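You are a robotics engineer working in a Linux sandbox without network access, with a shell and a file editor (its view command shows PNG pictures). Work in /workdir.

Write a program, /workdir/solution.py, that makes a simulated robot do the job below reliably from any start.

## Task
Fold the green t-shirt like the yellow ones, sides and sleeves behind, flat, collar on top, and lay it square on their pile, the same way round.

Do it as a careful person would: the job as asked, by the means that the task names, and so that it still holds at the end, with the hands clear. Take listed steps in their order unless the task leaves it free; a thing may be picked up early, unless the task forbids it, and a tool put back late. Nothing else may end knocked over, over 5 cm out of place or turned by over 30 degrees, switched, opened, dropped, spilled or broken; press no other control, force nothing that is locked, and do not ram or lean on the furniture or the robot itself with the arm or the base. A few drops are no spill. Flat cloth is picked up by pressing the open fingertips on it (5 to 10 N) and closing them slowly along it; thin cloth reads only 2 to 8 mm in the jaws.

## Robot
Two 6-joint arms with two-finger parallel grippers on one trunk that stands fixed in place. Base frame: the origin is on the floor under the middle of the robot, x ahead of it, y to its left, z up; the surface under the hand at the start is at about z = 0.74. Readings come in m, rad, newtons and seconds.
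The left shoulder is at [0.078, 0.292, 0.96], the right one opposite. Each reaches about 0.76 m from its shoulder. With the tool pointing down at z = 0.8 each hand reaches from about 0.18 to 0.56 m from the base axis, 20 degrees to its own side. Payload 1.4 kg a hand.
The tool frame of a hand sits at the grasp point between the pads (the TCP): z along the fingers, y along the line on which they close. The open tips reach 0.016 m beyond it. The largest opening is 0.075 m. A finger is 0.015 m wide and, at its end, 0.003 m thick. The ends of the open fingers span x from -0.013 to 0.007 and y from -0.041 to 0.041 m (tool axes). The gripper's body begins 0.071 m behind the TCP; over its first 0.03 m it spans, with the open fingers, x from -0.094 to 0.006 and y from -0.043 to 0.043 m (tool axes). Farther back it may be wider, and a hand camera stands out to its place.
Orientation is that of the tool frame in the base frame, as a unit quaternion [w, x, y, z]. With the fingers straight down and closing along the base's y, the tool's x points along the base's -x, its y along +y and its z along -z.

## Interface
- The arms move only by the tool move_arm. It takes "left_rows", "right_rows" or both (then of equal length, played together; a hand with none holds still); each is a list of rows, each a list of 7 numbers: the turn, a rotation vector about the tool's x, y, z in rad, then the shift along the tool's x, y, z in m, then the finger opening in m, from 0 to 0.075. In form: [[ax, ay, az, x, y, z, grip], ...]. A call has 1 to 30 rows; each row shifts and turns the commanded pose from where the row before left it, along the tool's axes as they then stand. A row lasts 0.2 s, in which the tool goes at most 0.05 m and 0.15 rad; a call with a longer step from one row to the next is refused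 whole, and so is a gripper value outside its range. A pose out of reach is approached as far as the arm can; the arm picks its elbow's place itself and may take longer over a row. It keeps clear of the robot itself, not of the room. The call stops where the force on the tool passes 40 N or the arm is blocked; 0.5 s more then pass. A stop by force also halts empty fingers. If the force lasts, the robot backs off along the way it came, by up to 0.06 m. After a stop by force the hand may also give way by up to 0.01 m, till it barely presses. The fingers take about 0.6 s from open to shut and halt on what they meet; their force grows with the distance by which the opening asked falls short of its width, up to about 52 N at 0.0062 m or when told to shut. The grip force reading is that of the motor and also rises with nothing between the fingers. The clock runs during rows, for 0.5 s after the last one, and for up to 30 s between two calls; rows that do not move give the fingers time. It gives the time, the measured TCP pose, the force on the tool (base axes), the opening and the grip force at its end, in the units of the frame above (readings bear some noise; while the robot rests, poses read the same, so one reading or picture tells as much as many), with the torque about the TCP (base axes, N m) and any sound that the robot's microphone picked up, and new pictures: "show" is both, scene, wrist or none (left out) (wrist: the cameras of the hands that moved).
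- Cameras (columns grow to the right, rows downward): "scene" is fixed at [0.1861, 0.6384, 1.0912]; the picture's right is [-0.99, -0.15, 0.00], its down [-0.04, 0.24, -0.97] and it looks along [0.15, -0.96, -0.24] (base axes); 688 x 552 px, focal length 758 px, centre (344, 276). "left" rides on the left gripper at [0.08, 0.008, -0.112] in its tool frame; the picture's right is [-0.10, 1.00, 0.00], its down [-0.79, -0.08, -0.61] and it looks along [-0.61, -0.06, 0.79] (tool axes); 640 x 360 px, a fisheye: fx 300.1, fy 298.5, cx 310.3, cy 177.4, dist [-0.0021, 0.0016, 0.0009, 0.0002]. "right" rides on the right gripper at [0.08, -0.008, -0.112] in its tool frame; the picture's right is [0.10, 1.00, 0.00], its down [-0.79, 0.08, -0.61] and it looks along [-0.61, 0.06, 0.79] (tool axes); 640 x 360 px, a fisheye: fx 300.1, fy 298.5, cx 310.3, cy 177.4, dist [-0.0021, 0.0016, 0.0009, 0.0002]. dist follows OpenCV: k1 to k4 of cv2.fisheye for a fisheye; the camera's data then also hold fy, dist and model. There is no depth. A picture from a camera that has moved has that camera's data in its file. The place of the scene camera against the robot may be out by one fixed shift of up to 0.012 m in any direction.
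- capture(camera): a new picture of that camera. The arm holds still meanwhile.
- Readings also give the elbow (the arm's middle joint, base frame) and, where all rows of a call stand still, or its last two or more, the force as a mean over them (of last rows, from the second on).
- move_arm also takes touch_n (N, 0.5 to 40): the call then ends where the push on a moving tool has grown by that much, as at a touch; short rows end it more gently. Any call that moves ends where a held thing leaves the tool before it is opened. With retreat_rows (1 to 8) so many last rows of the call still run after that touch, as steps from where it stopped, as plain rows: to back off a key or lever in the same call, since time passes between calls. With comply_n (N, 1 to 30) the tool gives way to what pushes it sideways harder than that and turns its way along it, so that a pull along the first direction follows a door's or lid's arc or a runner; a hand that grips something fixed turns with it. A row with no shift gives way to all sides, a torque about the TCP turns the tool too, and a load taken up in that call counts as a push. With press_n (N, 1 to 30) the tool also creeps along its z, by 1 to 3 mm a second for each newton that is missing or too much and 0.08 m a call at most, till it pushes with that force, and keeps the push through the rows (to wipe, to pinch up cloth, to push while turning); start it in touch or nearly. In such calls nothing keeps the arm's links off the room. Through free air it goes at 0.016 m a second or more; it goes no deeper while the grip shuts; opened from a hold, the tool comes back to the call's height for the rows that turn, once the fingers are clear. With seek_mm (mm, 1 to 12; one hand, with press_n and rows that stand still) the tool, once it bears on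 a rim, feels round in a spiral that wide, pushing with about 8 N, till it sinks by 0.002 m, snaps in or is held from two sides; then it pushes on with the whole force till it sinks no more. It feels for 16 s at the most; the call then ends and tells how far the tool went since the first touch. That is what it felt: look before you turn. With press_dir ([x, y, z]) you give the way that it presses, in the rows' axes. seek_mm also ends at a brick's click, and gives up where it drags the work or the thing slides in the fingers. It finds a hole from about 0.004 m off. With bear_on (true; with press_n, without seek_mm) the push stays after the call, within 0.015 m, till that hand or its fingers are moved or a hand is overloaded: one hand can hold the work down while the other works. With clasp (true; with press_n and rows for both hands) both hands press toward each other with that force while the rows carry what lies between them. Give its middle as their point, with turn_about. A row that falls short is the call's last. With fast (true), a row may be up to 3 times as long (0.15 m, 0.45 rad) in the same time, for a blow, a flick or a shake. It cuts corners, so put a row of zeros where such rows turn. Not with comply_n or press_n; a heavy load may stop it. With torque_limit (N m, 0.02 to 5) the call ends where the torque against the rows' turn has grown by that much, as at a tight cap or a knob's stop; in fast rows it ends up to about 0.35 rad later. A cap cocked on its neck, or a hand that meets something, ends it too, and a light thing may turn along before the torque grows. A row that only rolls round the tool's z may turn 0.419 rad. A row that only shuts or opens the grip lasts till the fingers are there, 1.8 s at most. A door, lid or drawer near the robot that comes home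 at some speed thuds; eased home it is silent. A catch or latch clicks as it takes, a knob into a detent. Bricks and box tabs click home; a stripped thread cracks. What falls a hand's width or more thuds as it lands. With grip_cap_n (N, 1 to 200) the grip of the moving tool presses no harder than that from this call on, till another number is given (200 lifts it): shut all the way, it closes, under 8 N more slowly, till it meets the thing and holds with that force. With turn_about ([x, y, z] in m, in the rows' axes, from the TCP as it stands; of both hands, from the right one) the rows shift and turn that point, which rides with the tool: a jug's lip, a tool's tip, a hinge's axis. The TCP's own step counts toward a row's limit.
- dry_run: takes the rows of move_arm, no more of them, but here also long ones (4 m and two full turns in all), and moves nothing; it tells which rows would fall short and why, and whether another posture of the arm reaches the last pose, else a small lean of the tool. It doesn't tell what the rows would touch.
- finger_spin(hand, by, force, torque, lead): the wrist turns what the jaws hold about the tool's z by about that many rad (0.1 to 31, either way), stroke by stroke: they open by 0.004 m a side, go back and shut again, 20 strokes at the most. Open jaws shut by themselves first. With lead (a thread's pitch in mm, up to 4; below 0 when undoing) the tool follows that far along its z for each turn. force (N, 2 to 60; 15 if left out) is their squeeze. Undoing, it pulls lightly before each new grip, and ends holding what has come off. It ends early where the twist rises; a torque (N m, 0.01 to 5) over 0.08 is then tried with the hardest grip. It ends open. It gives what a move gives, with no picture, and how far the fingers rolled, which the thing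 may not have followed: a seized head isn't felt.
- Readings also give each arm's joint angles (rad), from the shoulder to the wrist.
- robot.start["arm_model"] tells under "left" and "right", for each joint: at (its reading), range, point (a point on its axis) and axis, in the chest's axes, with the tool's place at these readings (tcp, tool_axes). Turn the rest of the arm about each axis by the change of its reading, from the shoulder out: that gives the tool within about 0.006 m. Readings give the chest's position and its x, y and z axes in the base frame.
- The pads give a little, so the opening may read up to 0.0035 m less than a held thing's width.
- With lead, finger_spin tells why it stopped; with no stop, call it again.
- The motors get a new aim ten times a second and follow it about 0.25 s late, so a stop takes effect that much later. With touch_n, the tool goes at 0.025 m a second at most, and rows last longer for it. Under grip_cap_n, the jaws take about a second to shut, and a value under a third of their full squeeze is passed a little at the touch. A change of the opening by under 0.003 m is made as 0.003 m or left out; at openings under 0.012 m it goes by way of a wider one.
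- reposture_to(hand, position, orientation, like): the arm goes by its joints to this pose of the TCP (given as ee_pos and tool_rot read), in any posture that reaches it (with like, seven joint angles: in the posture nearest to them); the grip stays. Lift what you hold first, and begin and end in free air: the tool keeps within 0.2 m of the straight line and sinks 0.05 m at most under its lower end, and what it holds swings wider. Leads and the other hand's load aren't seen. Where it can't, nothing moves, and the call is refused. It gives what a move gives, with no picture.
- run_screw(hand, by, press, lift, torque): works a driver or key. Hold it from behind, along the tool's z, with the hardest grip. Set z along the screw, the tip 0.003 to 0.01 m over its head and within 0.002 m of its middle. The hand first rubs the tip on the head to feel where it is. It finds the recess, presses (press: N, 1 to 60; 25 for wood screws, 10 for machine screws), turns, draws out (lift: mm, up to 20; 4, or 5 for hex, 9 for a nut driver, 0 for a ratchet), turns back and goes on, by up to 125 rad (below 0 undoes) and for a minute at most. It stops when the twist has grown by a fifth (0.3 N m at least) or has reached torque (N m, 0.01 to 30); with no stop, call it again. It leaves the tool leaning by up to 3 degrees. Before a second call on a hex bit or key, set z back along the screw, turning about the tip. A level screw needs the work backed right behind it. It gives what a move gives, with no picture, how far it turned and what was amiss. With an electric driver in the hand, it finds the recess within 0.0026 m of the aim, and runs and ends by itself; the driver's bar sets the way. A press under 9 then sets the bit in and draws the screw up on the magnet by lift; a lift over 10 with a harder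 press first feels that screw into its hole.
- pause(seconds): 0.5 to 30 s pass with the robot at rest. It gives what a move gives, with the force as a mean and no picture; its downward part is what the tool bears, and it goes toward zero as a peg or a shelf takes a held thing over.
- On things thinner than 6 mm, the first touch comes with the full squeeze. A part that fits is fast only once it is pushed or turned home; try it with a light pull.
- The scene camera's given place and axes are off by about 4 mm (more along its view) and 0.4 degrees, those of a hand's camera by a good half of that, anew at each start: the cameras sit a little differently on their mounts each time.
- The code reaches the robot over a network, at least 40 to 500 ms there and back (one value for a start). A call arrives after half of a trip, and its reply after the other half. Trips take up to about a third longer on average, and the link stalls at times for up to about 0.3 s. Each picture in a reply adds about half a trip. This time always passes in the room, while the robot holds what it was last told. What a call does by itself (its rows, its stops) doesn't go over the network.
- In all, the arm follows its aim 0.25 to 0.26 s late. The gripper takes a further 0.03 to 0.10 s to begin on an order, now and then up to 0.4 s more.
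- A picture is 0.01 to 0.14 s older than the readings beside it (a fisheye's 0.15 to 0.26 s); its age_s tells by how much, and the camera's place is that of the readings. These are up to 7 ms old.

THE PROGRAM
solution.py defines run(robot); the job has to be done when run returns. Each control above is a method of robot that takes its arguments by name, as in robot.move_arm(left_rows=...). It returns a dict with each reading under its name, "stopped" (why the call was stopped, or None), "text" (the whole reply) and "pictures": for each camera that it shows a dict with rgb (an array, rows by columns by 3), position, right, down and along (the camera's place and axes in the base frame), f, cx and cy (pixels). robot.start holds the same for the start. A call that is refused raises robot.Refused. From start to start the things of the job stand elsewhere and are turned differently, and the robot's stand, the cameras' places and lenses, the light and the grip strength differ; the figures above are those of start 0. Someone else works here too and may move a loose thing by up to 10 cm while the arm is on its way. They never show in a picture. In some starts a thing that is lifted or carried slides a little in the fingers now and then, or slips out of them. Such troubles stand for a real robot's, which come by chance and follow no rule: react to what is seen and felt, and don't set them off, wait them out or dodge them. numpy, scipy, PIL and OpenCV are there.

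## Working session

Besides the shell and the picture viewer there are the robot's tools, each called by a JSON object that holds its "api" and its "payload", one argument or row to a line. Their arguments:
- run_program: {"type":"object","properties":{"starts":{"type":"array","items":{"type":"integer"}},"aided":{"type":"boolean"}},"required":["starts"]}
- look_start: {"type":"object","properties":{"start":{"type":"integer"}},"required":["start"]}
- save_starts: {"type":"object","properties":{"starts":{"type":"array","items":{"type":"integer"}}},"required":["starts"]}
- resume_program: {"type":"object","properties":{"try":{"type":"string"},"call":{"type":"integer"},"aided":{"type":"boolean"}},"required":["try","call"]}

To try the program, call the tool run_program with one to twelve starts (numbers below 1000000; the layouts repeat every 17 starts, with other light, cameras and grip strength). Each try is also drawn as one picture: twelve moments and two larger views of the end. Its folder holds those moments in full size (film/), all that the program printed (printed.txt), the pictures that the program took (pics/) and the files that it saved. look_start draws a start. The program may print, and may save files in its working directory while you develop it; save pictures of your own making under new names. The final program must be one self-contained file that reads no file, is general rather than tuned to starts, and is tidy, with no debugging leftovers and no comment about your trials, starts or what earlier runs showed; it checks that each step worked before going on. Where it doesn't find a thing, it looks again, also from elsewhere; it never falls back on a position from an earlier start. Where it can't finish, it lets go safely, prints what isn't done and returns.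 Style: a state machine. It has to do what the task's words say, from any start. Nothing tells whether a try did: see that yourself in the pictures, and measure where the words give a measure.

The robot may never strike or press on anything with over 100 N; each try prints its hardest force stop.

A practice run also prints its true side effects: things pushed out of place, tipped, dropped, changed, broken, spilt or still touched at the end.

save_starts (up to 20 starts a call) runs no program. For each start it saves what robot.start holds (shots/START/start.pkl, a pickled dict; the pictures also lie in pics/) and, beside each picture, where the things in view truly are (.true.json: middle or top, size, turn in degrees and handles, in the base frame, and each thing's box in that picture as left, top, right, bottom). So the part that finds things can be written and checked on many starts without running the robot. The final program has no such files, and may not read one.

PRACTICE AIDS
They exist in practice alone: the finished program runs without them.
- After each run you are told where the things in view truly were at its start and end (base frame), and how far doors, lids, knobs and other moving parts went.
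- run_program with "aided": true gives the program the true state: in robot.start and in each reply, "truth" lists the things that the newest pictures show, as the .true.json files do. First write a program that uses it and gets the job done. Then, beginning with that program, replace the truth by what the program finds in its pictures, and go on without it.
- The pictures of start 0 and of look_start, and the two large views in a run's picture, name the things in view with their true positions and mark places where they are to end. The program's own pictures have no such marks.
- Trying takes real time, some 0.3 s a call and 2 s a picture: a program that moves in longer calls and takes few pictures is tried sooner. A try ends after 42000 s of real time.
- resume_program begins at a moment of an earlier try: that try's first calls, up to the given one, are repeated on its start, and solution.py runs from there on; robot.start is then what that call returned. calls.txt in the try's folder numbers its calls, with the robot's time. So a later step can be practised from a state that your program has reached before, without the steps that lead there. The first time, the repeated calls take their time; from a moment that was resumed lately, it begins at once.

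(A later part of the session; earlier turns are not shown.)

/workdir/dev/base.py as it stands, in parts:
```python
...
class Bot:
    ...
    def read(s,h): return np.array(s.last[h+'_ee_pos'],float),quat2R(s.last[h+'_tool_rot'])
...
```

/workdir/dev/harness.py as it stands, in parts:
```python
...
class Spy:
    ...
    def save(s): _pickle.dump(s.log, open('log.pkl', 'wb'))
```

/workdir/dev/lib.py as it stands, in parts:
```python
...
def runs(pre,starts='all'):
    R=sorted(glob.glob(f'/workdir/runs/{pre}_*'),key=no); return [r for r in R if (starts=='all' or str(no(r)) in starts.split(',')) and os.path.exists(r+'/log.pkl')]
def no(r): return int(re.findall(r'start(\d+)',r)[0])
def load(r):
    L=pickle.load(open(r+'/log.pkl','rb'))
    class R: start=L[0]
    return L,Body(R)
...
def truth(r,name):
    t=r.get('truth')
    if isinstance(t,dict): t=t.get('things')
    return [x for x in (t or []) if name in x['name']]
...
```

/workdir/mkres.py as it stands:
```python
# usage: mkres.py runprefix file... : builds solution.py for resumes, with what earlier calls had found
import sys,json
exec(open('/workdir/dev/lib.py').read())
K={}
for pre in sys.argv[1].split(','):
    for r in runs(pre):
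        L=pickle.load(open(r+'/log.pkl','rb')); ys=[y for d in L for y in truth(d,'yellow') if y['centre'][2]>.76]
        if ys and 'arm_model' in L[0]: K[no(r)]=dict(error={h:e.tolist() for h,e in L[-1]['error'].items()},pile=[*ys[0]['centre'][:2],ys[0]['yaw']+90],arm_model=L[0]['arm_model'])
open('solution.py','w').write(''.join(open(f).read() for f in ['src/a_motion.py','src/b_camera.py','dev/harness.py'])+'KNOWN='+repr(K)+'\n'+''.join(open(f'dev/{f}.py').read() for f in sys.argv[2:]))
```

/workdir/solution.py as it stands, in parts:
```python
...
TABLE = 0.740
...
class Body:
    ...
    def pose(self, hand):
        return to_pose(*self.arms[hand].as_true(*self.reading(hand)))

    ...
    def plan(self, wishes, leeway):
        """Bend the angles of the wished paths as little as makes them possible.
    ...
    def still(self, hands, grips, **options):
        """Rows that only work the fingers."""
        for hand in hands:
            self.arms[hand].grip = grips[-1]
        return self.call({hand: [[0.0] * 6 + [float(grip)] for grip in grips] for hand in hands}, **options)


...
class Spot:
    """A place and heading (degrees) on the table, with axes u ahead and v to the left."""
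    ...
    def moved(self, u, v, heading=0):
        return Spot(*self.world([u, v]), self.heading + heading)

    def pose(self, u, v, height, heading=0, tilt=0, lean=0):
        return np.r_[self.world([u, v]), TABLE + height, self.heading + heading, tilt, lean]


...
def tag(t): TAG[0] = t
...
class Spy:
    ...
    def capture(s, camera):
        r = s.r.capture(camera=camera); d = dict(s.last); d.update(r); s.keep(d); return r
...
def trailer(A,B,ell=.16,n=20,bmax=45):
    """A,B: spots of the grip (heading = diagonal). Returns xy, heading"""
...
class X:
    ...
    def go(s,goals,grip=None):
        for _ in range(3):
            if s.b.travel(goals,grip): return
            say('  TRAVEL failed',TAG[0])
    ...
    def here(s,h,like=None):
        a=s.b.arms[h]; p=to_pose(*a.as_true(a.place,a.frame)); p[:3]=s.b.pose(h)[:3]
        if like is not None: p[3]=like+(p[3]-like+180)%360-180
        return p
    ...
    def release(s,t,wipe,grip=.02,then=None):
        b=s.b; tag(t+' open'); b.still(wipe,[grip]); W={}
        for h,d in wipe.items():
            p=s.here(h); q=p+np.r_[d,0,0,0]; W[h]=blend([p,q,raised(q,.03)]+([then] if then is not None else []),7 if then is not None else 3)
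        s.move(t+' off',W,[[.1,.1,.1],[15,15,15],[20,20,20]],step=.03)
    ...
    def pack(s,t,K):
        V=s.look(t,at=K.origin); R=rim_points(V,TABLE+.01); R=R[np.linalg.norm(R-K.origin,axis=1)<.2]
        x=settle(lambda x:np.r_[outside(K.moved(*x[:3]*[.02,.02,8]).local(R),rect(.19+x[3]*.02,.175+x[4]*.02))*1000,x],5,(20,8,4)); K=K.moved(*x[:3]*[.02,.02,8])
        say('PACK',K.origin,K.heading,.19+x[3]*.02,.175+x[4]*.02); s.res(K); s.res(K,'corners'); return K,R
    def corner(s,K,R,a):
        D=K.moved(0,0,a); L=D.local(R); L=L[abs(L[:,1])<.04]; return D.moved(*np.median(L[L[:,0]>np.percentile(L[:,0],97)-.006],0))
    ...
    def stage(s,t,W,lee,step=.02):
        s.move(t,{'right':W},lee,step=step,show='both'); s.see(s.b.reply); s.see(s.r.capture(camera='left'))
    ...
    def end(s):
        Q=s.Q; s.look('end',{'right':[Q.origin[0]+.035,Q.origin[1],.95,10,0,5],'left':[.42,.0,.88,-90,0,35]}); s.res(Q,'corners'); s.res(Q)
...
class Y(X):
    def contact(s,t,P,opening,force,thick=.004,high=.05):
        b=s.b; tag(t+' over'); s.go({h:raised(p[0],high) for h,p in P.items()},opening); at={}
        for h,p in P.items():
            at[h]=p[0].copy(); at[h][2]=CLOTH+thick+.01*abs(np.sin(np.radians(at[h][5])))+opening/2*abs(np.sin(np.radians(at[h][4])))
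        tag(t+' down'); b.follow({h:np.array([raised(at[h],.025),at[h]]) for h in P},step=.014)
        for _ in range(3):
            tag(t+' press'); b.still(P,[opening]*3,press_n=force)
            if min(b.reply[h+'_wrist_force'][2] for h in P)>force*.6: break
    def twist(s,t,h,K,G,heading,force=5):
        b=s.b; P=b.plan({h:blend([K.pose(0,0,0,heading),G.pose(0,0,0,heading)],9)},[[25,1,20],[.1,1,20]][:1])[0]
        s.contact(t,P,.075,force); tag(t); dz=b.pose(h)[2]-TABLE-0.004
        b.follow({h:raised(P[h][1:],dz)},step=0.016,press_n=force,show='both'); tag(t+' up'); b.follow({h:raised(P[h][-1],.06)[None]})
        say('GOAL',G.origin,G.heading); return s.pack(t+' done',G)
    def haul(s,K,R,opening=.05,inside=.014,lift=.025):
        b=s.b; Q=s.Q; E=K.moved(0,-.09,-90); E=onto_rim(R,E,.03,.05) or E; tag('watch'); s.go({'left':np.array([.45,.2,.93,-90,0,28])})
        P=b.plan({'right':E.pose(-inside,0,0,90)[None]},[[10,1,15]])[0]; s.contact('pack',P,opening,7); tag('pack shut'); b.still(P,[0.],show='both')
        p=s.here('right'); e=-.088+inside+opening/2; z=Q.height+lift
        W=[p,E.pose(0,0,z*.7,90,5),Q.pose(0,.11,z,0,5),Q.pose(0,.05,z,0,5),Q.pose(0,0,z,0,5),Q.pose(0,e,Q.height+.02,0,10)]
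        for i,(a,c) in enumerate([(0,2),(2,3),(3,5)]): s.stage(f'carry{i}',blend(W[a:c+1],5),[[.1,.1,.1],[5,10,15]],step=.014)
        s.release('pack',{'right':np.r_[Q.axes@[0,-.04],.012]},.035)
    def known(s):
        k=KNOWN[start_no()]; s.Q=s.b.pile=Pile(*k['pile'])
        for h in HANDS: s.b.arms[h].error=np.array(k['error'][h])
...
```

View /workdir/dev/v.png

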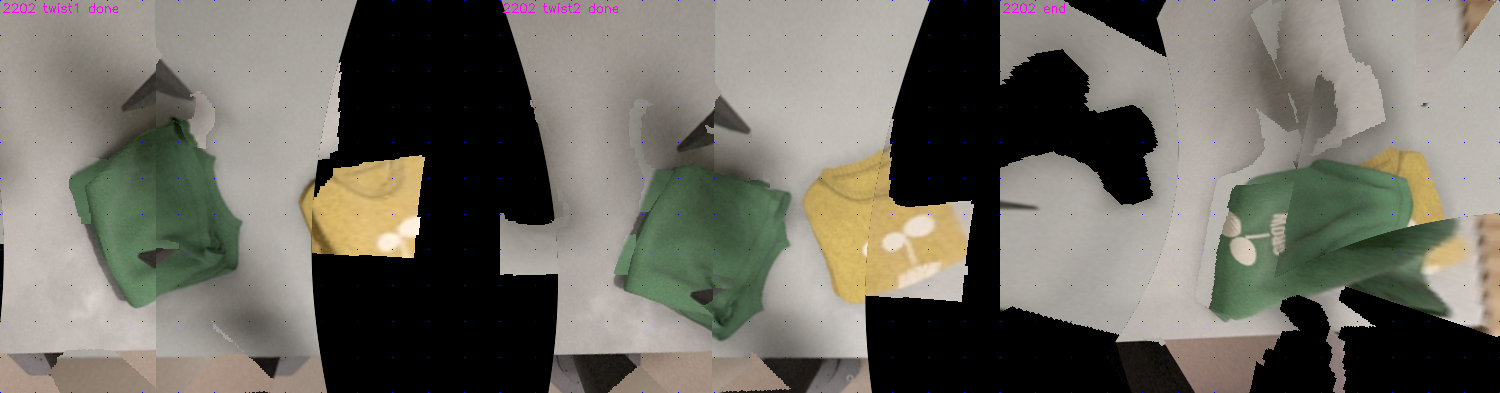

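View /workdir/dev/v2.png

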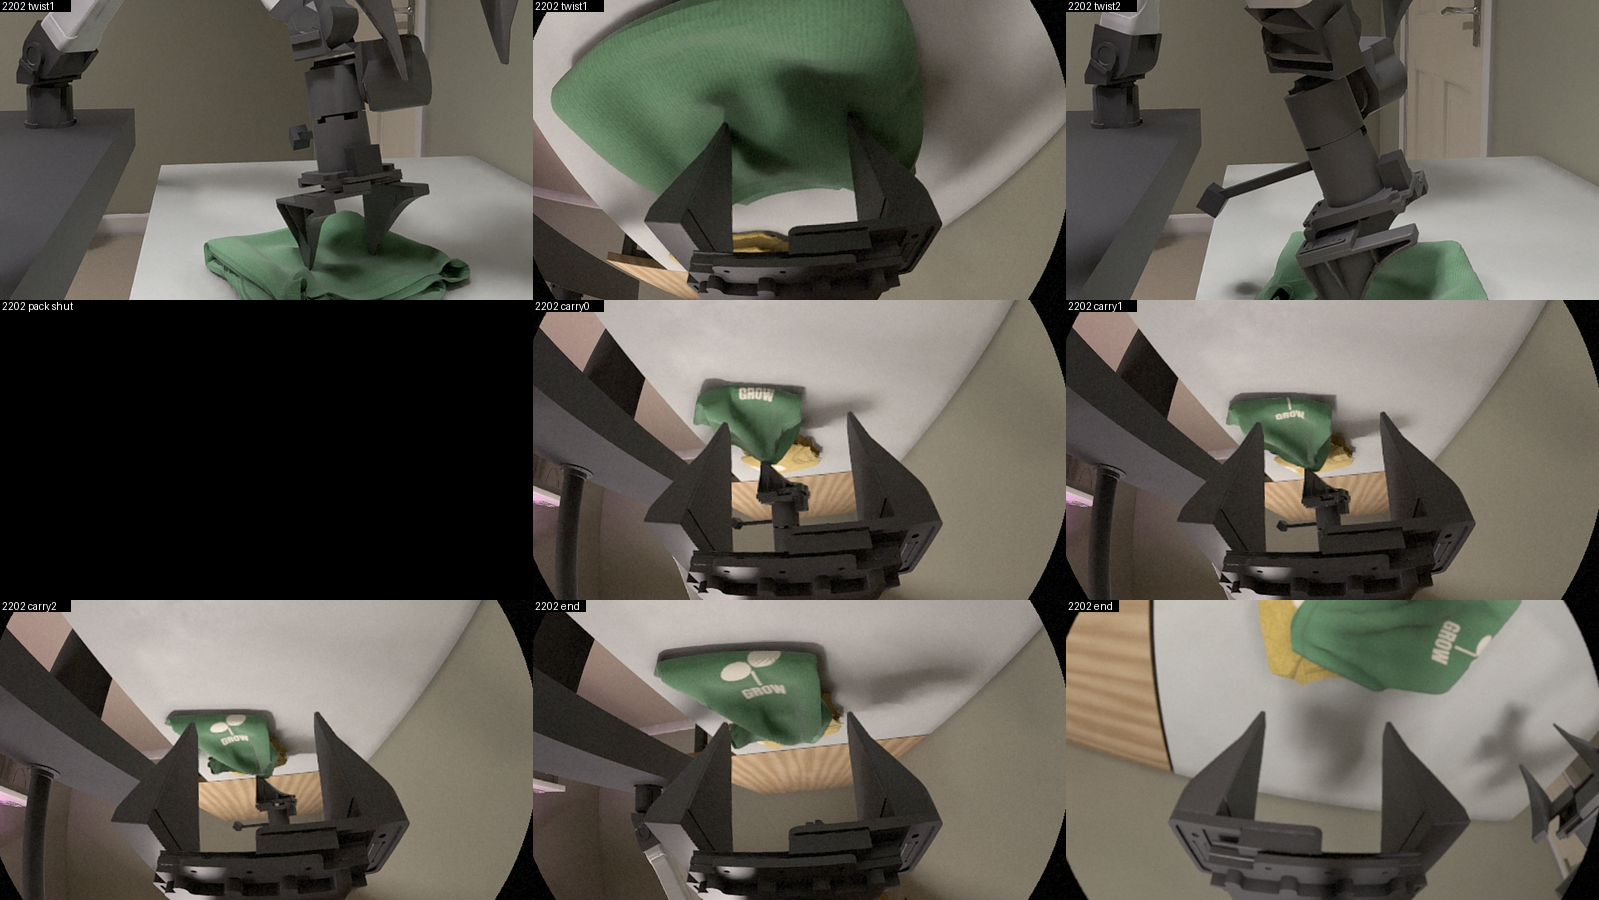

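```bash
cd /workdir
python - <<'E'
import pickle,json
L=pickle.load(open('runs/011_start2202/log.pkl','rb'))
for i in (0,8,14,29):
    print(i,L[i]['tag'],json.dumps(L[i].get('truth'))[:1500])
E
cat runs/011_start2202/calls.txt | sed -n 36,70p | cut -c1-150; cat runs/011_start2202/printed.txt | tail -5
```

```text
0 start [{"name": "green t-shirt", "centre": [0.517, 0.059, 0.751], "corners": [[0.435, 0.146, 0.761], [0.437, -0.039, 0.762], [0.603, -0.037, 0.742], [0.603, 0.185, 0.754]], "top_z": 0.781, "own_corners": [[0.595, 0.019, 0.745], [0.596, 0.181, 0.762], [0.543, 0.012, 0.752], [0.553, 0.068, 0.748]], "lies_open": 0.33, "neck": [0.618, 0.07, 0.742]}, {"name": "folded yellow t-shirt", "centre": [0.39, -0.284, 0.77], "size": [0.18, 0.199, 0.02], "yaw": -70.0, "tilt": 0, "foot_top_z": [0.76, 0.781]}, {"name": "folded yellow t-shirt", "centre": [0.392, -0.273, 0.75], "size": [0.18, 0.199, 0.02], "yaw": -72.0, "tilt": 0, "foot_top_z": [0.737, 0.762]}]
8 twist1 done [{"name": "green t-shirt", "centre": [0.389, 0.029, 0.751], "corners": [[0.269, 0.068, 0.762], [0.332, -0.087, 0.743], [0.54, -0.007, 0.748], [0.44, 0.137, 0.76]], "top_z": 0.78, "own_corners": [[0.381, -0.059, 0.745], [0.541, 0.0, 0.757], [0.354, -0.012, 0.753], [0.412, -0.001, 0.746]], "lies_open": 0.34, "neck": [0.437, -0.061, 0.742]}, {"name": "folded yellow t-shirt", "centre": [0.39, -0.284, 0.77], "size": [0.18, 0.199, 0.02], "yaw": -70.0, "tilt": 0, "foot_top_z": [0.76, 0.781]}, {"name": "folded yellow t-shirt", "centre": [0.392, -0.273, 0.75], "size": [0.18, 0.199, 0.02], "yaw": -72.0, "tilt": 0, "foot_top_z": [0.737, 0.762]}]
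14 twist2 done [{"name": "green t-shirt", "centre": [0.351, -0.027, 0.751], "corners": [[0.228, -0.067, 0.743], [0.433, -0.16, 0.747], [0.463, 0.014, 0.761], [0.294, 0.085, 0.762]], "top_z": 0.777, "own_corners": [[0.283, -0.083, 0.745], [0.436, -0.156, 0.757], [0.298, -0.031, 0.753], [0.346, -0.065, 0.745]], "lies_open": 0.34, "neck": [0.321, -0.124, 0.742]}, {"name": "folded yellow t-shirt", "centre": [0.39, -0.284, 0.77], "size": [0.18, 0.199, 0.02], "yaw": -70.0, "tilt": 0, "foot_top_z": [0.76, 0.781]}, {"name": "folded yellow t-shirt", "centre": [0.392, -0.273, 0.75], "size": [0.18, 0.199, 0.02], "yaw": -72.0, "tilt": 0, "foot_top_z": [0.737, 0.762]}]
29 end [{"name": "green t-shirt", "centre": [0.362, -0.148, 0.768], "corners": [[0.231, -0.075, 0.747], [0.369, -0.314, 0.786], [0.442, -0.315, 0.789], [0.448, -0.089, 0.756]], "top_z": 0.812, "own_corners": [[0.284, -0.232, 0.792], [0.399, -0.252, 0.782], [0.302, -0.087, 0.752], [0.349, -0.098, 0.745]], "lies_open": 0.36, "neck": [0.321, -0.144, 0.742]}, {"name": "folded yellow t-shirt", "centre": [0.39, -0.284, 0.77], "size": [0.18, 0.199, 0.02], "yaw": -70.0, "tilt": 0, "foot_top_z": [0.76, 0.781]}, {"name": "folded yellow t-shirt", "centre": [0.392, -0.273, 0.75], "size": [0.18, 0.199, 0.02], "yaw": -72.0, "tilt": 0, "foot_top_z": [0.737, 0.762]}]
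36 81.5 s move_arm
37 83.2 s move_arm
38 84.8 s move_arm
39 85.6 s move_arm
40 87.5 s move_arm
41 88.9 s move_arm
42 90.0 s move_arm
43 92.8 s move_arm
44 93.9 s move_arm
45 95.0 s move_arm
46 97.5 s move_arm
47 98.2 s move_arm
48 103.6 s move_arm
49 104.8 s move_arm
50 108.0 s move_arm
51 109.3 s move_arm
52 111.3 s move_arm
53 112.1 s move_arm
54 113.7 s move_arm
55 115.7 s move_arm
56 117.1 s move_arm
57 118.3 s move_arm
58 119.5 s move_arm
59 122.2 s move_arm
60 122.4 s capture
61 124.0 s move_arm
62 124.2 s capture
63 126.4 s move_arm
64 126.7 s capture
65 127.8 s move_arm
66 129.0 s move_arm
67 130.5 s move_arm
68 131.3 s move_arm
```

```bash
cd /workdir; cat > dev/r2.py <<'E'

def run_no(): return int(_os.getcwd().split('/')[-1].split('_')[0])
class Y2(Y):
    def tow(s,K,R,opening=.055,inside=.018,high=.03):
        b=s.b; Q=s.Q; C=s.corner(K,R,-137); tag('watch'); s.go({'left':np.array([.50,.22,.93,-100,0,28])})
        P=b.plan({'right':C.pose(-inside,0,0,90,0,5)[None]},[[10,1,15]])[0]; s.contact('pack',P,opening,7,thick=.002); tag('pack shut'); b.still(P,[0.],show='both'); s.r.capture(camera='left')
        p=s.here('right'); A=Spot(*p[:2],C.heading); off=p[3]-A.heading; B=Q.moved(0,0,-137).moved(.118-inside-opening*.4,0)
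        xy,th=trailer(A,B); left=np.linalg.norm(np.diff(xy,axis=0),axis=1).sum()*np.linspace(1,0,21)
        z=np.minimum(np.minimum(Q.height+high,Q.height+.015+left*.4),.003+(left[0]-left)*1.2)
        W=np.c_[xy,TABLE+z,th+off,np.minimum(15,np.arange(21)*3),th*0+p[5]]
        for i,(a,c) in enumerate([(0,7),(7,14),(14,20)]):
            w=W[a:c+1].copy(); w[0]=s.here('right',w[0,3]); s.stage(f'carry{i}',w,[[.1,.1,.1],[12,20,20]],step=.018)
        s.release('pack',{'right':np.r_[B.axes@[.04,0],.012]},.035)
    def body(s):
        s.known(); K=Spot(.523,.08,0)
        if run_no()%2==0:
            K,R=s.pack('before',K); s.tow(K,R)
        else:
            K,R=s.twist('twist1','left',K,s.Q.moved(.01,.27,5),-45); s.haul(K,R)
        s.end()
Y=Y2
E
python mkres.py 010 e8 r1 r2; python -c "import ast;ast.parse(open('solution.py').read())"
```

```text
(no output)
```

{"api": "resume_program", "payload": {
  "try": "010_start2202",
  "call": 39,
  "aided": true
}}

```text
start 2202: the program ran to its end; ended at 112 s after 18 calls; force stops 0; side effects: none; picture: runs/012_start2202/film.png
truly, at the start (base frame, m): green t-shirt middle [0.528, 0.131, 0.742], its own corners (two of the hem, then the upper outer ends) [[0.356, -0.057, 0.742], [0.297, 0.238, 0.742], [0.582, 0.377, 0.743], [0.672, -0.075, 0.743]], the middle of its top edge [0.704, 0.166, 0.742], 100% lying open; folded yellow t-shirt middle [0.39, -0.284, 0.77], turned -70.0 degrees; folded yellow t-shirt middle [0.392, -0.273, 0.75], turned -72.0 degrees
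truly, at the end (base frame, m): green t-shirt middle [0.376, -0.243, 0.783], its own corners (two of the hem, then the upper outer ends) [[0.463, -0.267, 0.786], [0.419, -0.117, 0.757], [0.415, -0.276, 0.794], [0.407, -0.218, 0.786]], the middle of its top edge [0.467, -0.196, 0.77], 33% lying open; folded yellow t-shirt middle [0.39, -0.284, 0.77], turned -70.0 degrees; folded yellow t-shirt middle [0.392, -0.273, 0.75], turned -72.0 degrees
```

{"api": "resume_program", "payload": {
  "try": "010_start2202",
  "call": 39,
  "aided": true
}}

```text
start 2202: the program ran to its end; ended at 117 s after 22 calls; force stops 0; side effects: none; picture: runs/013_start2202/film.png
truly, at the start (base frame, m): green t-shirt middle [0.528, 0.131, 0.742], its own corners (two of the hem, then the upper outer ends) [[0.356, -0.057, 0.742], [0.297, 0.238, 0.742], [0.582, 0.377, 0.743], [0.672, -0.075, 0.743]], the middle of its top edge [0.704, 0.166, 0.742], 100% lying open; folded yellow t-shirt middle [0.39, -0.284, 0.77], turned -70.0 degrees; folded yellow t-shirt middle [0.392, -0.273, 0.75], turned -72.0 degrees
truly, at the end (base frame, m): green t-shirt middle [0.381, -0.253, 0.783], its own corners (two of the hem, then the upper outer ends) [[0.468, -0.271, 0.786], [0.416, -0.111, 0.755], [0.419, -0.287, 0.793], [0.406, -0.236, 0.786]], the middle of its top edge [0.469, -0.207, 0.774], 32% lying open; folded yellow t-shirt middle [0.396, -0.297, 0.77], turned -69.0 degrees; folded yellow t-shirt middle [0.392, -0.273, 0.75], turned -72.0 degrees
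```

```bash
cd /workdir; for r in 012 013; do cat runs/${r}_start2202/say.txt | cut -c1-200; echo; done; cd dev; export OMP_NUM_THREADS=1; python tags.py 4 250 '01[23]' all "carry0/left/120,0,520,300" "carry1/left/120,0,520,300" "carry2/left/120,0,520,300" "end/left/120,0,520,300" "carry0/scene" "carry1/scene" "end/scene"  "end/right/170,0,470,300"
```

```text
1 before n=1 t=86.8 rt=3 | l [468,200,970,-78,10,0] d[-2,1,0] F[0,0,-1] w=74.6/0 | r [471,-100,974,78,-11,1] d[1,0,4] F[-1,1,-1] w=75.0/0
2 before n=1 t=87.6 rt=7 | l [468,200,971,-78,10,0] d[-1,0,0] F[-1,1,-1] w=74.6/0 | r [471,-100,974,78,-11,0] d[0,0,2] F[0,1,1] w=75.0/0
PACK [0.522 0.081] 0.3814788807799256 0.1813991950621422 0.2286737367344129
RES before 0.781 0.33 [[73,-62,5],[75,100,22],[21,-69,12],[31,-13,8],[96,-11,2]]
RES before 0.781 0.33 [[-86,66,21],[-86,-119,22],[80,-118,2],[82,104,14],[96,-11,2]]
3 watch n=3 t=89.1 rt=10 | l [501,231,931,-97,0,25] d[0,11,1] F[-3,0,0] w=74.6/0
4 pack over n=8 t=91.3 rt=15 | r [448,-28,794,-43,-2,6] d[-2,-8,3] F[1,-2,1] w=54.9/0
5 pack down n=4 t=92.7 rt=30 | r [449,-21,751,-47,0,6] d[0,-2,6] F[-1,-2,12] w=54.7/0
6 pack press n=3 t=93.9 rt=57 | r [449,-21,752,-47,0,6] d[0,-2,7] F[-1,-3,10] w=54.7/0
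7 pack shut n=1 t=99.5 rt=196 | r [457,-13,752,-48,2,5] d[7,6,5] F[2,1,7] w=6.8/16
TRAILER [  0.364  33.358  26.469   9.552  -7.857 -16.346]
  PLAN carry0 0.0
9 carry0 n=9 t=102.1 rt=248 | r [440,-140,807,-28,14,5] d[-3,0,-4] F[2,1,0] w=6.6/15
  PLAN carry1 0.0
11 carry1 n=8 t=104.6 rt=302 | r [410,-262,807,-21,15,5] d[-5,1,-4] F[2,0,-1] w=6.5/14
  PLAN carry2 0.0
13 carry2 n=7 t=107.0 rt=355 | r [346,-347,794,-29,16,4] d[-8,7,-2] F[3,1,0] w=6.6/14
15 pack open n=1 t=108.2 rt=379 | r [346,-348,794,-29,15,5] d[-9,5,-2] F[1,-1,0] w=34.7/0
  PLAN pack off 0.0
16 pack off n=3 t=109.5 rt=402 | r [322,-383,832,-29,14,6] d[-6,1,-4] F[0,0,-1] w=34.7/0
17 end n=5 t=111.2 rt=406 | l [410,0,880,-92,-1,35] d[-10,0,0] F[2,-2,-1] w=74.6/0 | r [422,-278,950,8,1,6] d[-3,6,0] F[-2,0,-1] w=74.6/0
18 end n=1 t=112.0 rt=410 | l [411,-2,881,-91,-1,36] d[-3,-2,1] F[3,-1,0] w=74.6/0 | r [419,-280,950,8,0,5] d[-4,1,0] F[-3,0,-1] w=74.6/0
RES end 0.816 0.33 [[-79,128,25],[-85,-46,54],[83,-54,49],[91,154,11],[102,56,30]]
RES end 0.816 0.33 [[74,-9,46],[84,147,17],[26,-1,54],[39,56,46],[102,56,30]]

1 twist1 over n=5 t=87.5 rt=3 | l [516,86,795,-9,1,10] d[-6,6,5] F[-3,2,0] w=74.6/0
2 twist1 down n=4 t=88.9 rt=18 | l [521,83,751,-5,0,10] d[-2,3,3] F[-2,1,6] w=74.6/0
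3 twist1 press n=3 t=90.1 rt=52 | l [521,83,751,-5,0,10] d[-2,3,3] F[-4,2,7] w=74.6/0
4 twist1 n=16 t=94.0 rt=143 | l [328,-32,753,19,-2,14] d[20,-5,6] F[5,0,14] w=74.6/0
5 twist1 up n=2 t=95.0 rt=165 | l [312,-36,798,20,-2,11] d[5,-9,-2] F[1,0,0] w=74.6/0
GOAL [ 0.307 -0.027] 25.0
6 twist1 done n=7 t=97.9 rt=174 | l [351,118,969,-73,11,2] d[1,-5,-1] F[0,0,-2] w=74.6/0 | r [348,-182,973,78,-10,-1] d[-2,-5,3] F[2,1,0] w=75.0/0
7 twist1 done n=1 t=98.7 rt=177 | l [351,120,971,-76,11,0] d[0,0,1] F[1,0,-2] w=74.6/0 | r [349,-181,973,78,-10,0] d[0,-1,2] F[3,2,1] w=75.0/0
PACK [ 0.336 -0.023] 25.185221086308825 0.18605782941350368 0.23191687982046513
RES twist1 done 0.78 0.35 [[72,-64,5],[70,109,11],[20,-71,12],[30,-14,7],[95,-11,2]]
RES twist1 done 0.78 0.35 [[-91,62,19],[-85,-122,22],[81,-120,3],[75,103,4],[95,-11,2]]
8 watch n=3 t=100.1 rt=180 | l [442,209,928,-88,-1,25] d[-8,9,-2] F[-2,1,0] w=74.6/0
9 pack over n=4 t=101.5 rt=182 | r [381,-121,795,28,-1,-1] d[2,-6,5] F[-2,-2,-1] w=50.0/0
10 pack down n=4 t=102.9 rt=197 | r [382,-115,749,25,-1,0] d[2,0,3] F[0,-1,5] w=50.0/0
11 pack press n=3 t=104.1 rt=222 | r [381,-115,748,25,0,0] d[2,1,2] F[0,0,8] w=50.0/0
12 pack shut n=1 t=105.3 rt=264 | r [380,-110,747,24,1,0] d[0,5,3] F[-2,0,10] w=5.1/59
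  PLAN carry0 0.0
13 carry0 n=8 t=107.7 rt=324 | r [356,-178,802,19,5,0] d[3,3,-4] F[2,2,-2] w=5.1/58
  PLAN carry1 0.0
15 carry1 n=5 t=109.5 rt=375 | r [376,-233,804,19,5,1] d[2,4,-2] F[-2,0,0] w=5.1/58
  PLAN carry2 0.0
17 carry2 n=8 t=112.0 rt=441 | r [410,-327,798,19,9,1] d[2,3,-3] F[-2,1,0] w=5.1/58
19 pack open n=1 t=113.2 rt=471 | r [409,-328,797,19,10,1] d[2,2,-4] F[-2,0,0] w=35.0/0
  PLAN pack off 0.0
20 pack off n=3 t=114.4 rt=495 | r [424,-365,834,19,10,1] d[1,1,-5] F[1,0,-1] w=35.0/0
21 end n=4 t=115.8 rt=499 | l [411,1,886,-93,0,35] d[-8,1,6] F[0,0,1] w=74.6/0 | r [426,-281,946,11,1,6] d[0,3,-4] F[0,0,-1] w=75.0/0
22 end n=1 t=116.6 rt=502 | l [415,-3,887,-92,1,36] d[0,-3,3] F[-3,1,0] w=74.6/0 | r [424,-282,946,9,1,6] d[-1,1,-1] F[1,0,0] w=75.0/0
RES end 0.818 0.32 [[-79,118,30],[-76,-59,63],[79,-68,45],[88,152,5],[101,45,34]]
RES end 0.818 0.32 [[78,-14,46],[84,154,15],[26,-13,53],[31,40,46],[101,45,34]]

(1582, 1000)
```

View /workdir/dev/v.png

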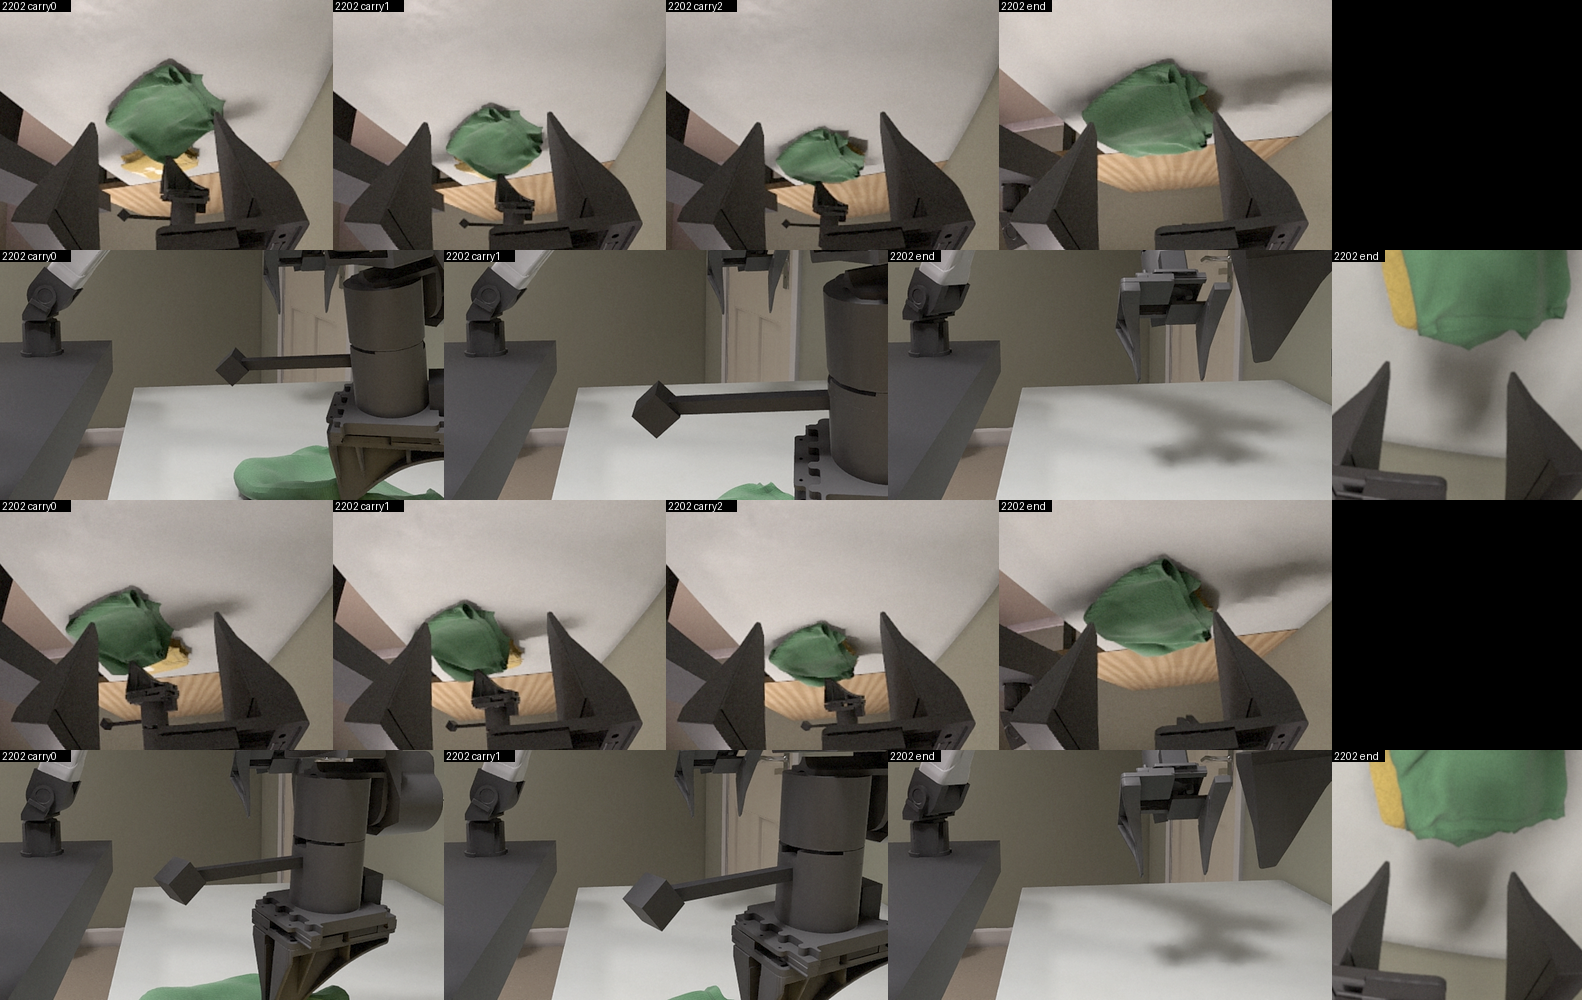

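```bash
cd /workdir
python - <<'E'
from PIL import Image
ims=[Image.open(f'runs/{r}_start2202/film.png') for r in ('012','013')]
print(ims[0].size)
W,H=ims[0].size
c=[i.crop((0,int(H*0.52),W,H)) for i in ims]
M=Image.new('RGB',(W,c[0].size[1]*2)); M.paste(c[0],(0,0)); M.paste(c[1],(0,c[0].size[1])); M.save('dev/v.png'); print(M.size)
E
```

```text
(1280, 1000)
(1280, 960)
```

View /workdir/dev/v.png

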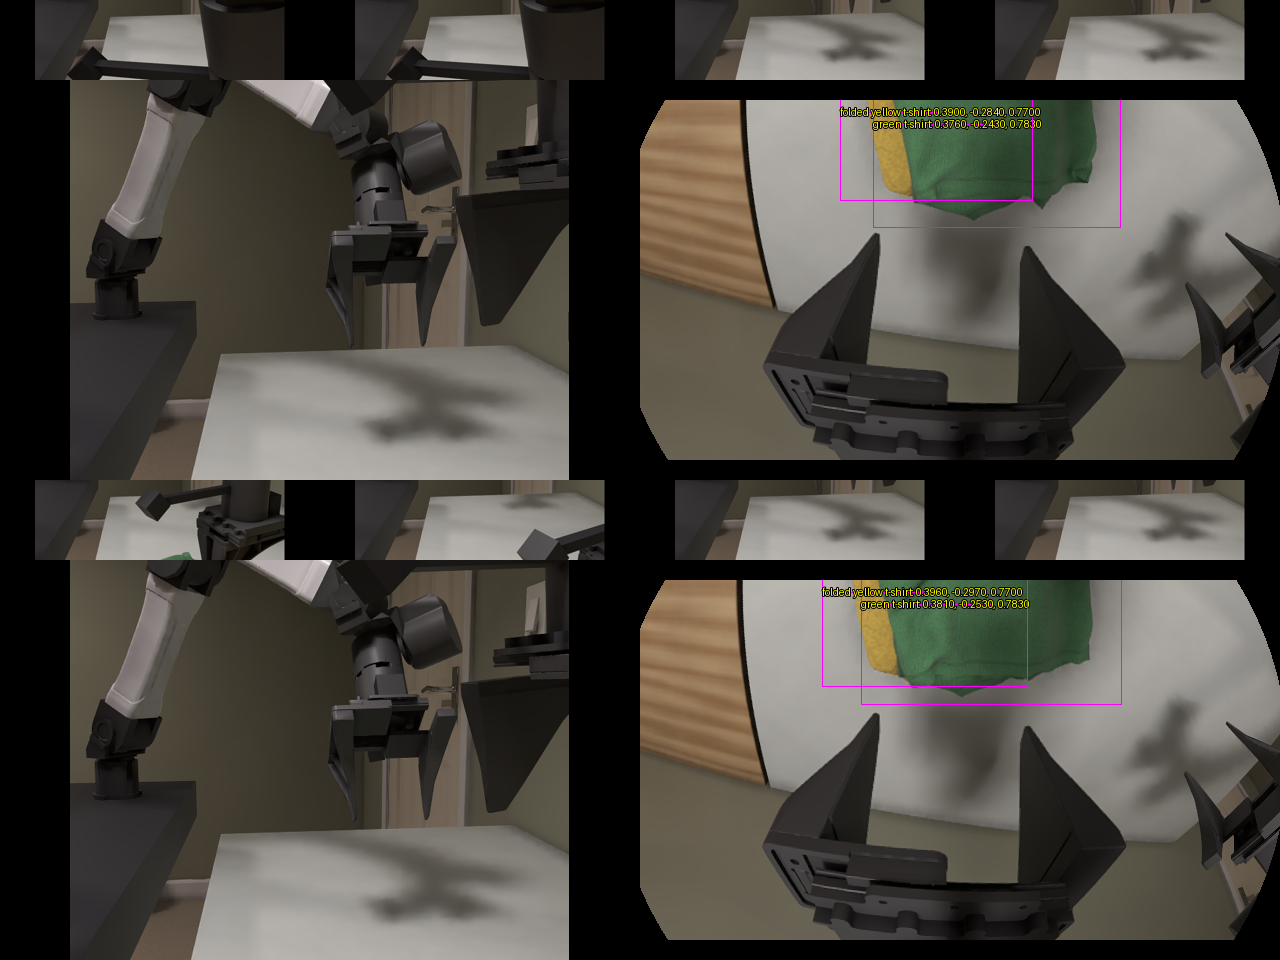

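```bash
cd /workdir/dev; export OMP_NUM_THREADS=1; python - <<'E'
from lib import *
for r in runs('008')[:1]:
    L=pickle.load(open(r+'/log.pkl','rb')); print([ (d['tag'],''.join(k[0] for k in d['pictures'])) for d in L if d['pictures']])
for pre in ('007','008','009','010'):
  for r in runs(pre):
    L=pickle.load(open(r+'/log.pkl','rb')); ys=[y['centre'][:2]+[y['yaw']] for d in L for y in truth(d,'yellow') if y['centre'][2]>.76]
    if ys and np.ptp(ys,axis=0)[:2].max()>.003: print(pre,no(r),ys[0],ys[-1])
E
cat e6.py | head -90
```

```text
[('start', 'srl'), ('survey', 'l'), ('survey', 'r'), ('survey', 's'), ('look', 'l'), ('look', 'r'), ('look', 's'), ('right press', 'rl'), ('right shut', 'rl'), ('right fold', 'rl'), ('right done', 'l'), ('right done', 'r'), ('right done', 's'), ('left press', 'rl'), ('left shut', 'rl'), ('left fold', 'rl'), ('left done', 'l'), ('left done', 'r'), ('left done', 's'), ('half press', 'rl'), ('half shut', 'rl'), ('half fold', 'srl'), ('half done', 'l'), ('half done', 'r'), ('half done', 's'), ('half done', 'l'), ('half done', 'r'), ('pack press', 'r'), ('pack shut', 'r'), ('carry0', 'sr'), ('carry0', 'l'), ('carry1', 'sr'), ('carry1', 'l'), ('carry2', 'sr'), ('carry2', 'l'), ('carry3', 'sr'), ('carry3', 'l'), ('carry4', 'sr'), ('carry4', 'l'), ('end', 'l'), ('end', 'r'), ('end', 's')]
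008 339 [0.476, -0.484, -94.0] [0.477, -0.494, -93.0]
008 383 [0.39, -0.283, -69.0] [0.399, -0.3, -66.0]

def shirt_truth(t):
    c=np.array(t['own_corners']+[t['neck']])[:,:2]
    M=np.array([[0,-.1507],[0,.1507],[.306,.2303],[.306,-.2303],[.385,0]])
    a=M-M.mean(0); b=c-c.mean(0); ang=np.arctan2((a[:,0]*b[:,1]-a[:,1]*b[:,0]).sum(),(a*b).sum())
    return Spot(*c.mean(0),np.degrees(ang)).moved(*-M.mean(0))
def aided_cal(b,views,S):
    for h in HANDS:
        V=[v for v in views if v.hand==h]
        def res(x): return np.concatenate([outside(S.local(v.ground(v.green_rim,CLOTH,x)),SHIRT)/0.004 for v in V]+[x/np.r_[[0.05]*3,[0.005]*3]])
        x=least_squares(res,np.zeros(6),loss='soft_l1',x_scale=np.r_[[0.05]*3,[0.005]*3]).x; b.arms[h].error=x
        say('cal',h,np.degrees(x[:3]),x[3:]*1000,[round(float(np.median(abs(outside(S.local(v.ground(v.green_rim,CLOTH,x)),SHIRT)))*1000),1) for v in V if len(v.green_rim)])
def mirror(p,h): s=SIDE[h]; return np.array(p,float)*[1,s,1,s,s,1]
LOOK={h:mirror([.43,.15,.97,-78,10,0],h) for h in HANDS}
def arc(a,c,height,n=13,e=1.4):
    t=np.linspace(0,1,n); s=0.5*t+0.25*(1-np.cos(np.pi*t)); P=a+np.outer(s,c-a); P[:,2]+=height*(1-abs(2*s-1)**e)**(1/e); return P
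def back(p,d): return np.r_[p[:3]-d*to_frames(p)[1][0,:,2],p[3:]]
PINCH=[[15,1.5,20],[25,20,25],[20,15,25]]
class X:
    def __init__(s,robot):
        s.r=robot; s.b=robot.body=Body(robot); s.pile=None; s.var=start_no()//17%12; s.see(robot.start)
    def see(s,r):
        t=truth(r,'green'); y=truth(r,'yellow')
        if t: s.t=t[0]
        y=[p for p in y if p['centre'][2]>0.76]
        if y: s.pile=s.b.pile=Pile(*y[0]['centre'][:2],y[0]['yaw']+90)
    def snap(s,cams=HANDS):
        V=[]
        for c in cams:
            r=s.r.capture(camera=c); s.see(r)
            if c!='scene': V.append(View(s.b,c,r['pictures'][c]))
        return V
    def go(s,goals,grip=None):
        for _ in range(3):
            if s.b.travel(goals,grip): return
            say('  TRAVEL failed',TAG[0])
    def look(s,t,goals=LOOK):
        tag(t); P=s.b.plan({h:g[None] for h,g in goals.items()},[[20,10,10]])[0]; s.go({h:p[0] for h,p in P.items()},0.075); return s.snap(('left','right','scene'))
    def pts(s,S,key='own_corners'): 
        P=np.array(s.t[key]+[s.t['neck']]); return np.c_[S.local(P),P[:,2]-TABLE]
    def res(s,S,key='own_corners'): say('RES',TAG[0],s.t['top_z'],s.t['lies_open'],str((s.pts(S,key)*1000).round().astype(int).tolist()).replace(' ',''))
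    def press(s,t,P,grip,force=7,high=0.022):
        b=s.b; tag(t+' over'); s.go({h:back(p[0],high+0.012) for h,p in P.items()},grip)
        tag(t+' near'); b.follow({h:back(p[0],high-0.008) for h,p in P.items()},step=0.012)
        tag(t+' press'); b.still(P,[grip]*6,press_n=force,show='wrist')
    def shut(s,t,P):
        b=s.b; g=b.arms[list(P)[0]].grip; tag(t+' shut'); m=s.var%3
        if m==0: b.still(P,[0.0],show='wrist')
        else:
            G=[g*.6,0,0,0,0,0] if m==1 else [0,0,0,0,0,0]
            b.call({h:[[0,0,0,0.0002*(-1)**i,0,0,float(x)] for i,x in enumerate(G)] for h in P},show='wrist')
            for h in P: b.arms[h].grip=0.0
    def away(s,t,P,d,grip,step=0.02,n=3):
        b=s.b; tag(t+' open'); b.still(P,[grip]); tag(t+' off')
        W={h:blend([p[-1],p[-1]+np.r_[d[h] if isinstance(d,dict) else d,0,0,0],p[-1]+np.r_[d[h] if isinstance(d,dict) else d,0,0,0]+[0,0,.03,0,0,0]],n) for h,p in P.items()}
        b.follow(b.plan(W,[[.1,.1,.1],[15,15,15]])[0],step=step)
    def survey(s):
        b=s.b; V=[View(b,h,s.r.start['pictures'][h]) for h in HANDS]; S=shirt_truth(s.t)
        V+=s.look('survey',{'left':np.array([.37,.06,.96,-10,0,0]),'right':np.array([.42,-.40,.96,10,0,0])}); V+=s.look('look'); aided_cal(b,V,S); return S
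    def slide(s,S):
        b=s.b; G=Spot(min(S.origin[0],.24),np.clip(S.origin[1],0,.03),np.clip(S.heading,-3,3))
        if S.origin[0]<.265 and -.025<S.origin[1]<.05 and abs(S.heading)<7.5: return S
        P=b.best_plan([{h:blend([S.pose(.05,.115*SIDE[h],0,-45*SIDE[h]),G.pose(.05,.115*SIDE[h],0,-45*SIDE[h])],7) for h in HANDS}],[[25,1,20]]*2)
        s.press('slide',P,0.045); tag('slide'); dz={h:b.pose(h)[2]-TABLE-0.004 for h in HANDS}
        b.follow({h:raised(P[h],dz[h]) for h in P},step=0.012,press_n=7,show='wrist'); tag('slide up')
        b.follow({h:back(P[h][-1],.04) for h in P}); s.look('slid'); s.res(G); return shirt_truth(s.t)
    def side(s,S,h):
        b=s.b; k=SIDE[h]; g=OTHER[h]; C=s.pts(S); hem=C[0 if k<0 else 1]+[.022,-k*.004,0]; cuff=C[3 if k<0 else 2]+[-.021,-k*.006,0]
        P=b.best_plan([{h:arc(S.pose(cuff[0],cuff[1],0,30*k,0,5),S.pose(cuff[0]+.005,cuff[1]-k*.240,.018,-20*k,-20*k,10),.10),
                        g:arc(S.pose(hem[0],hem[1],0,160*f*k),S.pose(hem[0],hem[1]-k*.092,.014,160*f*k,-30*k*(1-2*f)),.035)} for f in (0,1)],PINCH)
        s.press(h,P,0.026); s.shut(h,P); tag(h+' fold'); b.follow({x:p[1:] for x,p in P.items()},step=0.025,show='wrist')
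        s.away(h,P,np.r_[S.axes@[0,-k*.03],.018],0.02); s.look(h+' done'); s.res(S)
    def half(s,S):
        b=s.b; C=s.pts(S); nk=C[4]; vc=(C[0,1]+C[1,1])/4+nk[1]/2; u0=nk[0]-.385; hv=.058
        W={}
        for h in HANDS:
            k=SIDE[h]; way=[(.004,0,0),(.02,.06,0),(.08,.13,0),(.19,.165,0),(.29,.115,5),(.365,.032,10)]
            W[h]=blend([S.pose(u0+u,vc+(nk[1]-vc)*u/.36+k*hv,z,-90*k,t*k,27) for u,z,t in way],16)
        P=b.best_plan([W],PINCH); s.press('half',P,0.032,high=0.03); s.shut('half',P); tag('half fold'); b.follow({x:p[1:] for x,p in P.items()},step=0.028,show='both')
        s.away('half',P,{h:np.r_[S.axes@[.025,.01*SIDE[h]],.02] for h in HANDS},0.024); s.look('half done'); s.res(S); s.res(S,'corners')
    def pack(s,heading):
        """frame at the middle of the pack, half length, half width"""
        V=s.snap(); P=np.vstack([v.ground(v.green_rim,TABLE+0.008) for v in V]); best=None
        for a in np.arange(-30,30.1,1):
            T=Spot(0,0,heading+a); L=T.local(P); lo,hi=np.percentile(L,[4,96],axis=0); c=np.minimum(abs(L-lo),abs(L-hi)).min(1).mean()
            if best is None or c<best[0]: best=c,T.moved(*(lo+hi)/2),(hi-lo)/2
        say('PACK',TAG[0],best[1].origin,round(best[1].heading,1),best[2]*2,round(best[0],4)); return best[1],*best[2]
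    def staged(s,t,P,cuts,step=0.02):
        for i,(a,c) in enumerate(zip(cuts,cuts[1:])):
            tag(f'{t}{i}'); s.b.follow({h:p[a+1:c+1] for h,p in P.items()},step=step,show='both'); s.snap(('left',))
```

```bash
cd /workdir/dev; export OMP_NUM_THREADS=1; python top.py 6 008 all 0.17,0.72,-0.17,0.19,0.00145 "left done"; grep -h "RES left done" ../runs/008_*/say.txt; grep -c STOP ../runs/008_*/say.txt | tr '\n' ' '; O=v2 python top.py 3 010 2202 0.17,0.72,-0.2,0.35,0.00145 "hem done" "strip" "half done"
```

```text
(760, 1494, 3)
RES left done 0.764 0.54 [[-11,-49,16],[-2,26,14],[297,-53,12],[283,41,13],[369,-10,2]]
RES left done 0.773 0.56 [[-11,-10,27],[-9,52,15],[305,-5,30],[300,8,7],[362,-13,2]]
RES left done 0.77 0.55 [[-3,8,13],[-7,47,12],[278,-55,20],[296,16,5],[365,-28,2]]
RES left done 0.769 0.95 [[-16,-37,19],[-11,158,2],[290,220,2],[250,-227,2],[357,-10,2]]
RES left done 0.765 0.59 [[-13,-38,11],[6,137,4],[297,-11,13],[273,49,11],[360,10,2]]
RES left done 0.775 0.56 [[1,-52,28],[-1,41,11],[313,-11,13],[289,36,10],[372,-6,2]]
RES left done 0.774 0.54 [[-8,-19,20],[-3,39,16],[305,-29,22],[261,14,21],[368,-10,2]]
RES left done 0.773 0.56 [[-15,-22,16],[3,81,10],[289,-22,13],[295,30,13],[364,-3,2]]
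RES left done 0.768 0.56 [[22,-1,17],[10,49,19],[326,-2,16],[303,49,8],[385,8,2]]
RES left done 0.765 0.69 [[18,-91,4],[30,41,16],[301,205,1],[319,5,9],[397,-14,2]]
RES left done 0.766 0.58 [[16,-61,10],[64,112,7],[329,-54,16],[312,-4,13],[394,-13,2]]
RES left done 0.766 0.55 [[-1,-73,13],[2,-6,22],[307,-57,16],[286,-7,18],[374,-27,2]]
../runs/008_start206/say.txt:2 ../runs/008_start227/say.txt:4 ../runs/008_start253/say.txt:3 ../runs/008_start259/say.txt:2 ../runs/008_start272/say.txt:6 ../runs/008_start292/say.txt:3 ../runs/008_start307/say.txt:4 ../runs/008_start339/say.txt:5 ../runs/008_start345/say.txt:1 ../runs/008_start364/say.txt:3 ../runs/008_start383/say.txt:5 ../runs/008_start401/say.txt:3 (380, 1140, 3)
```

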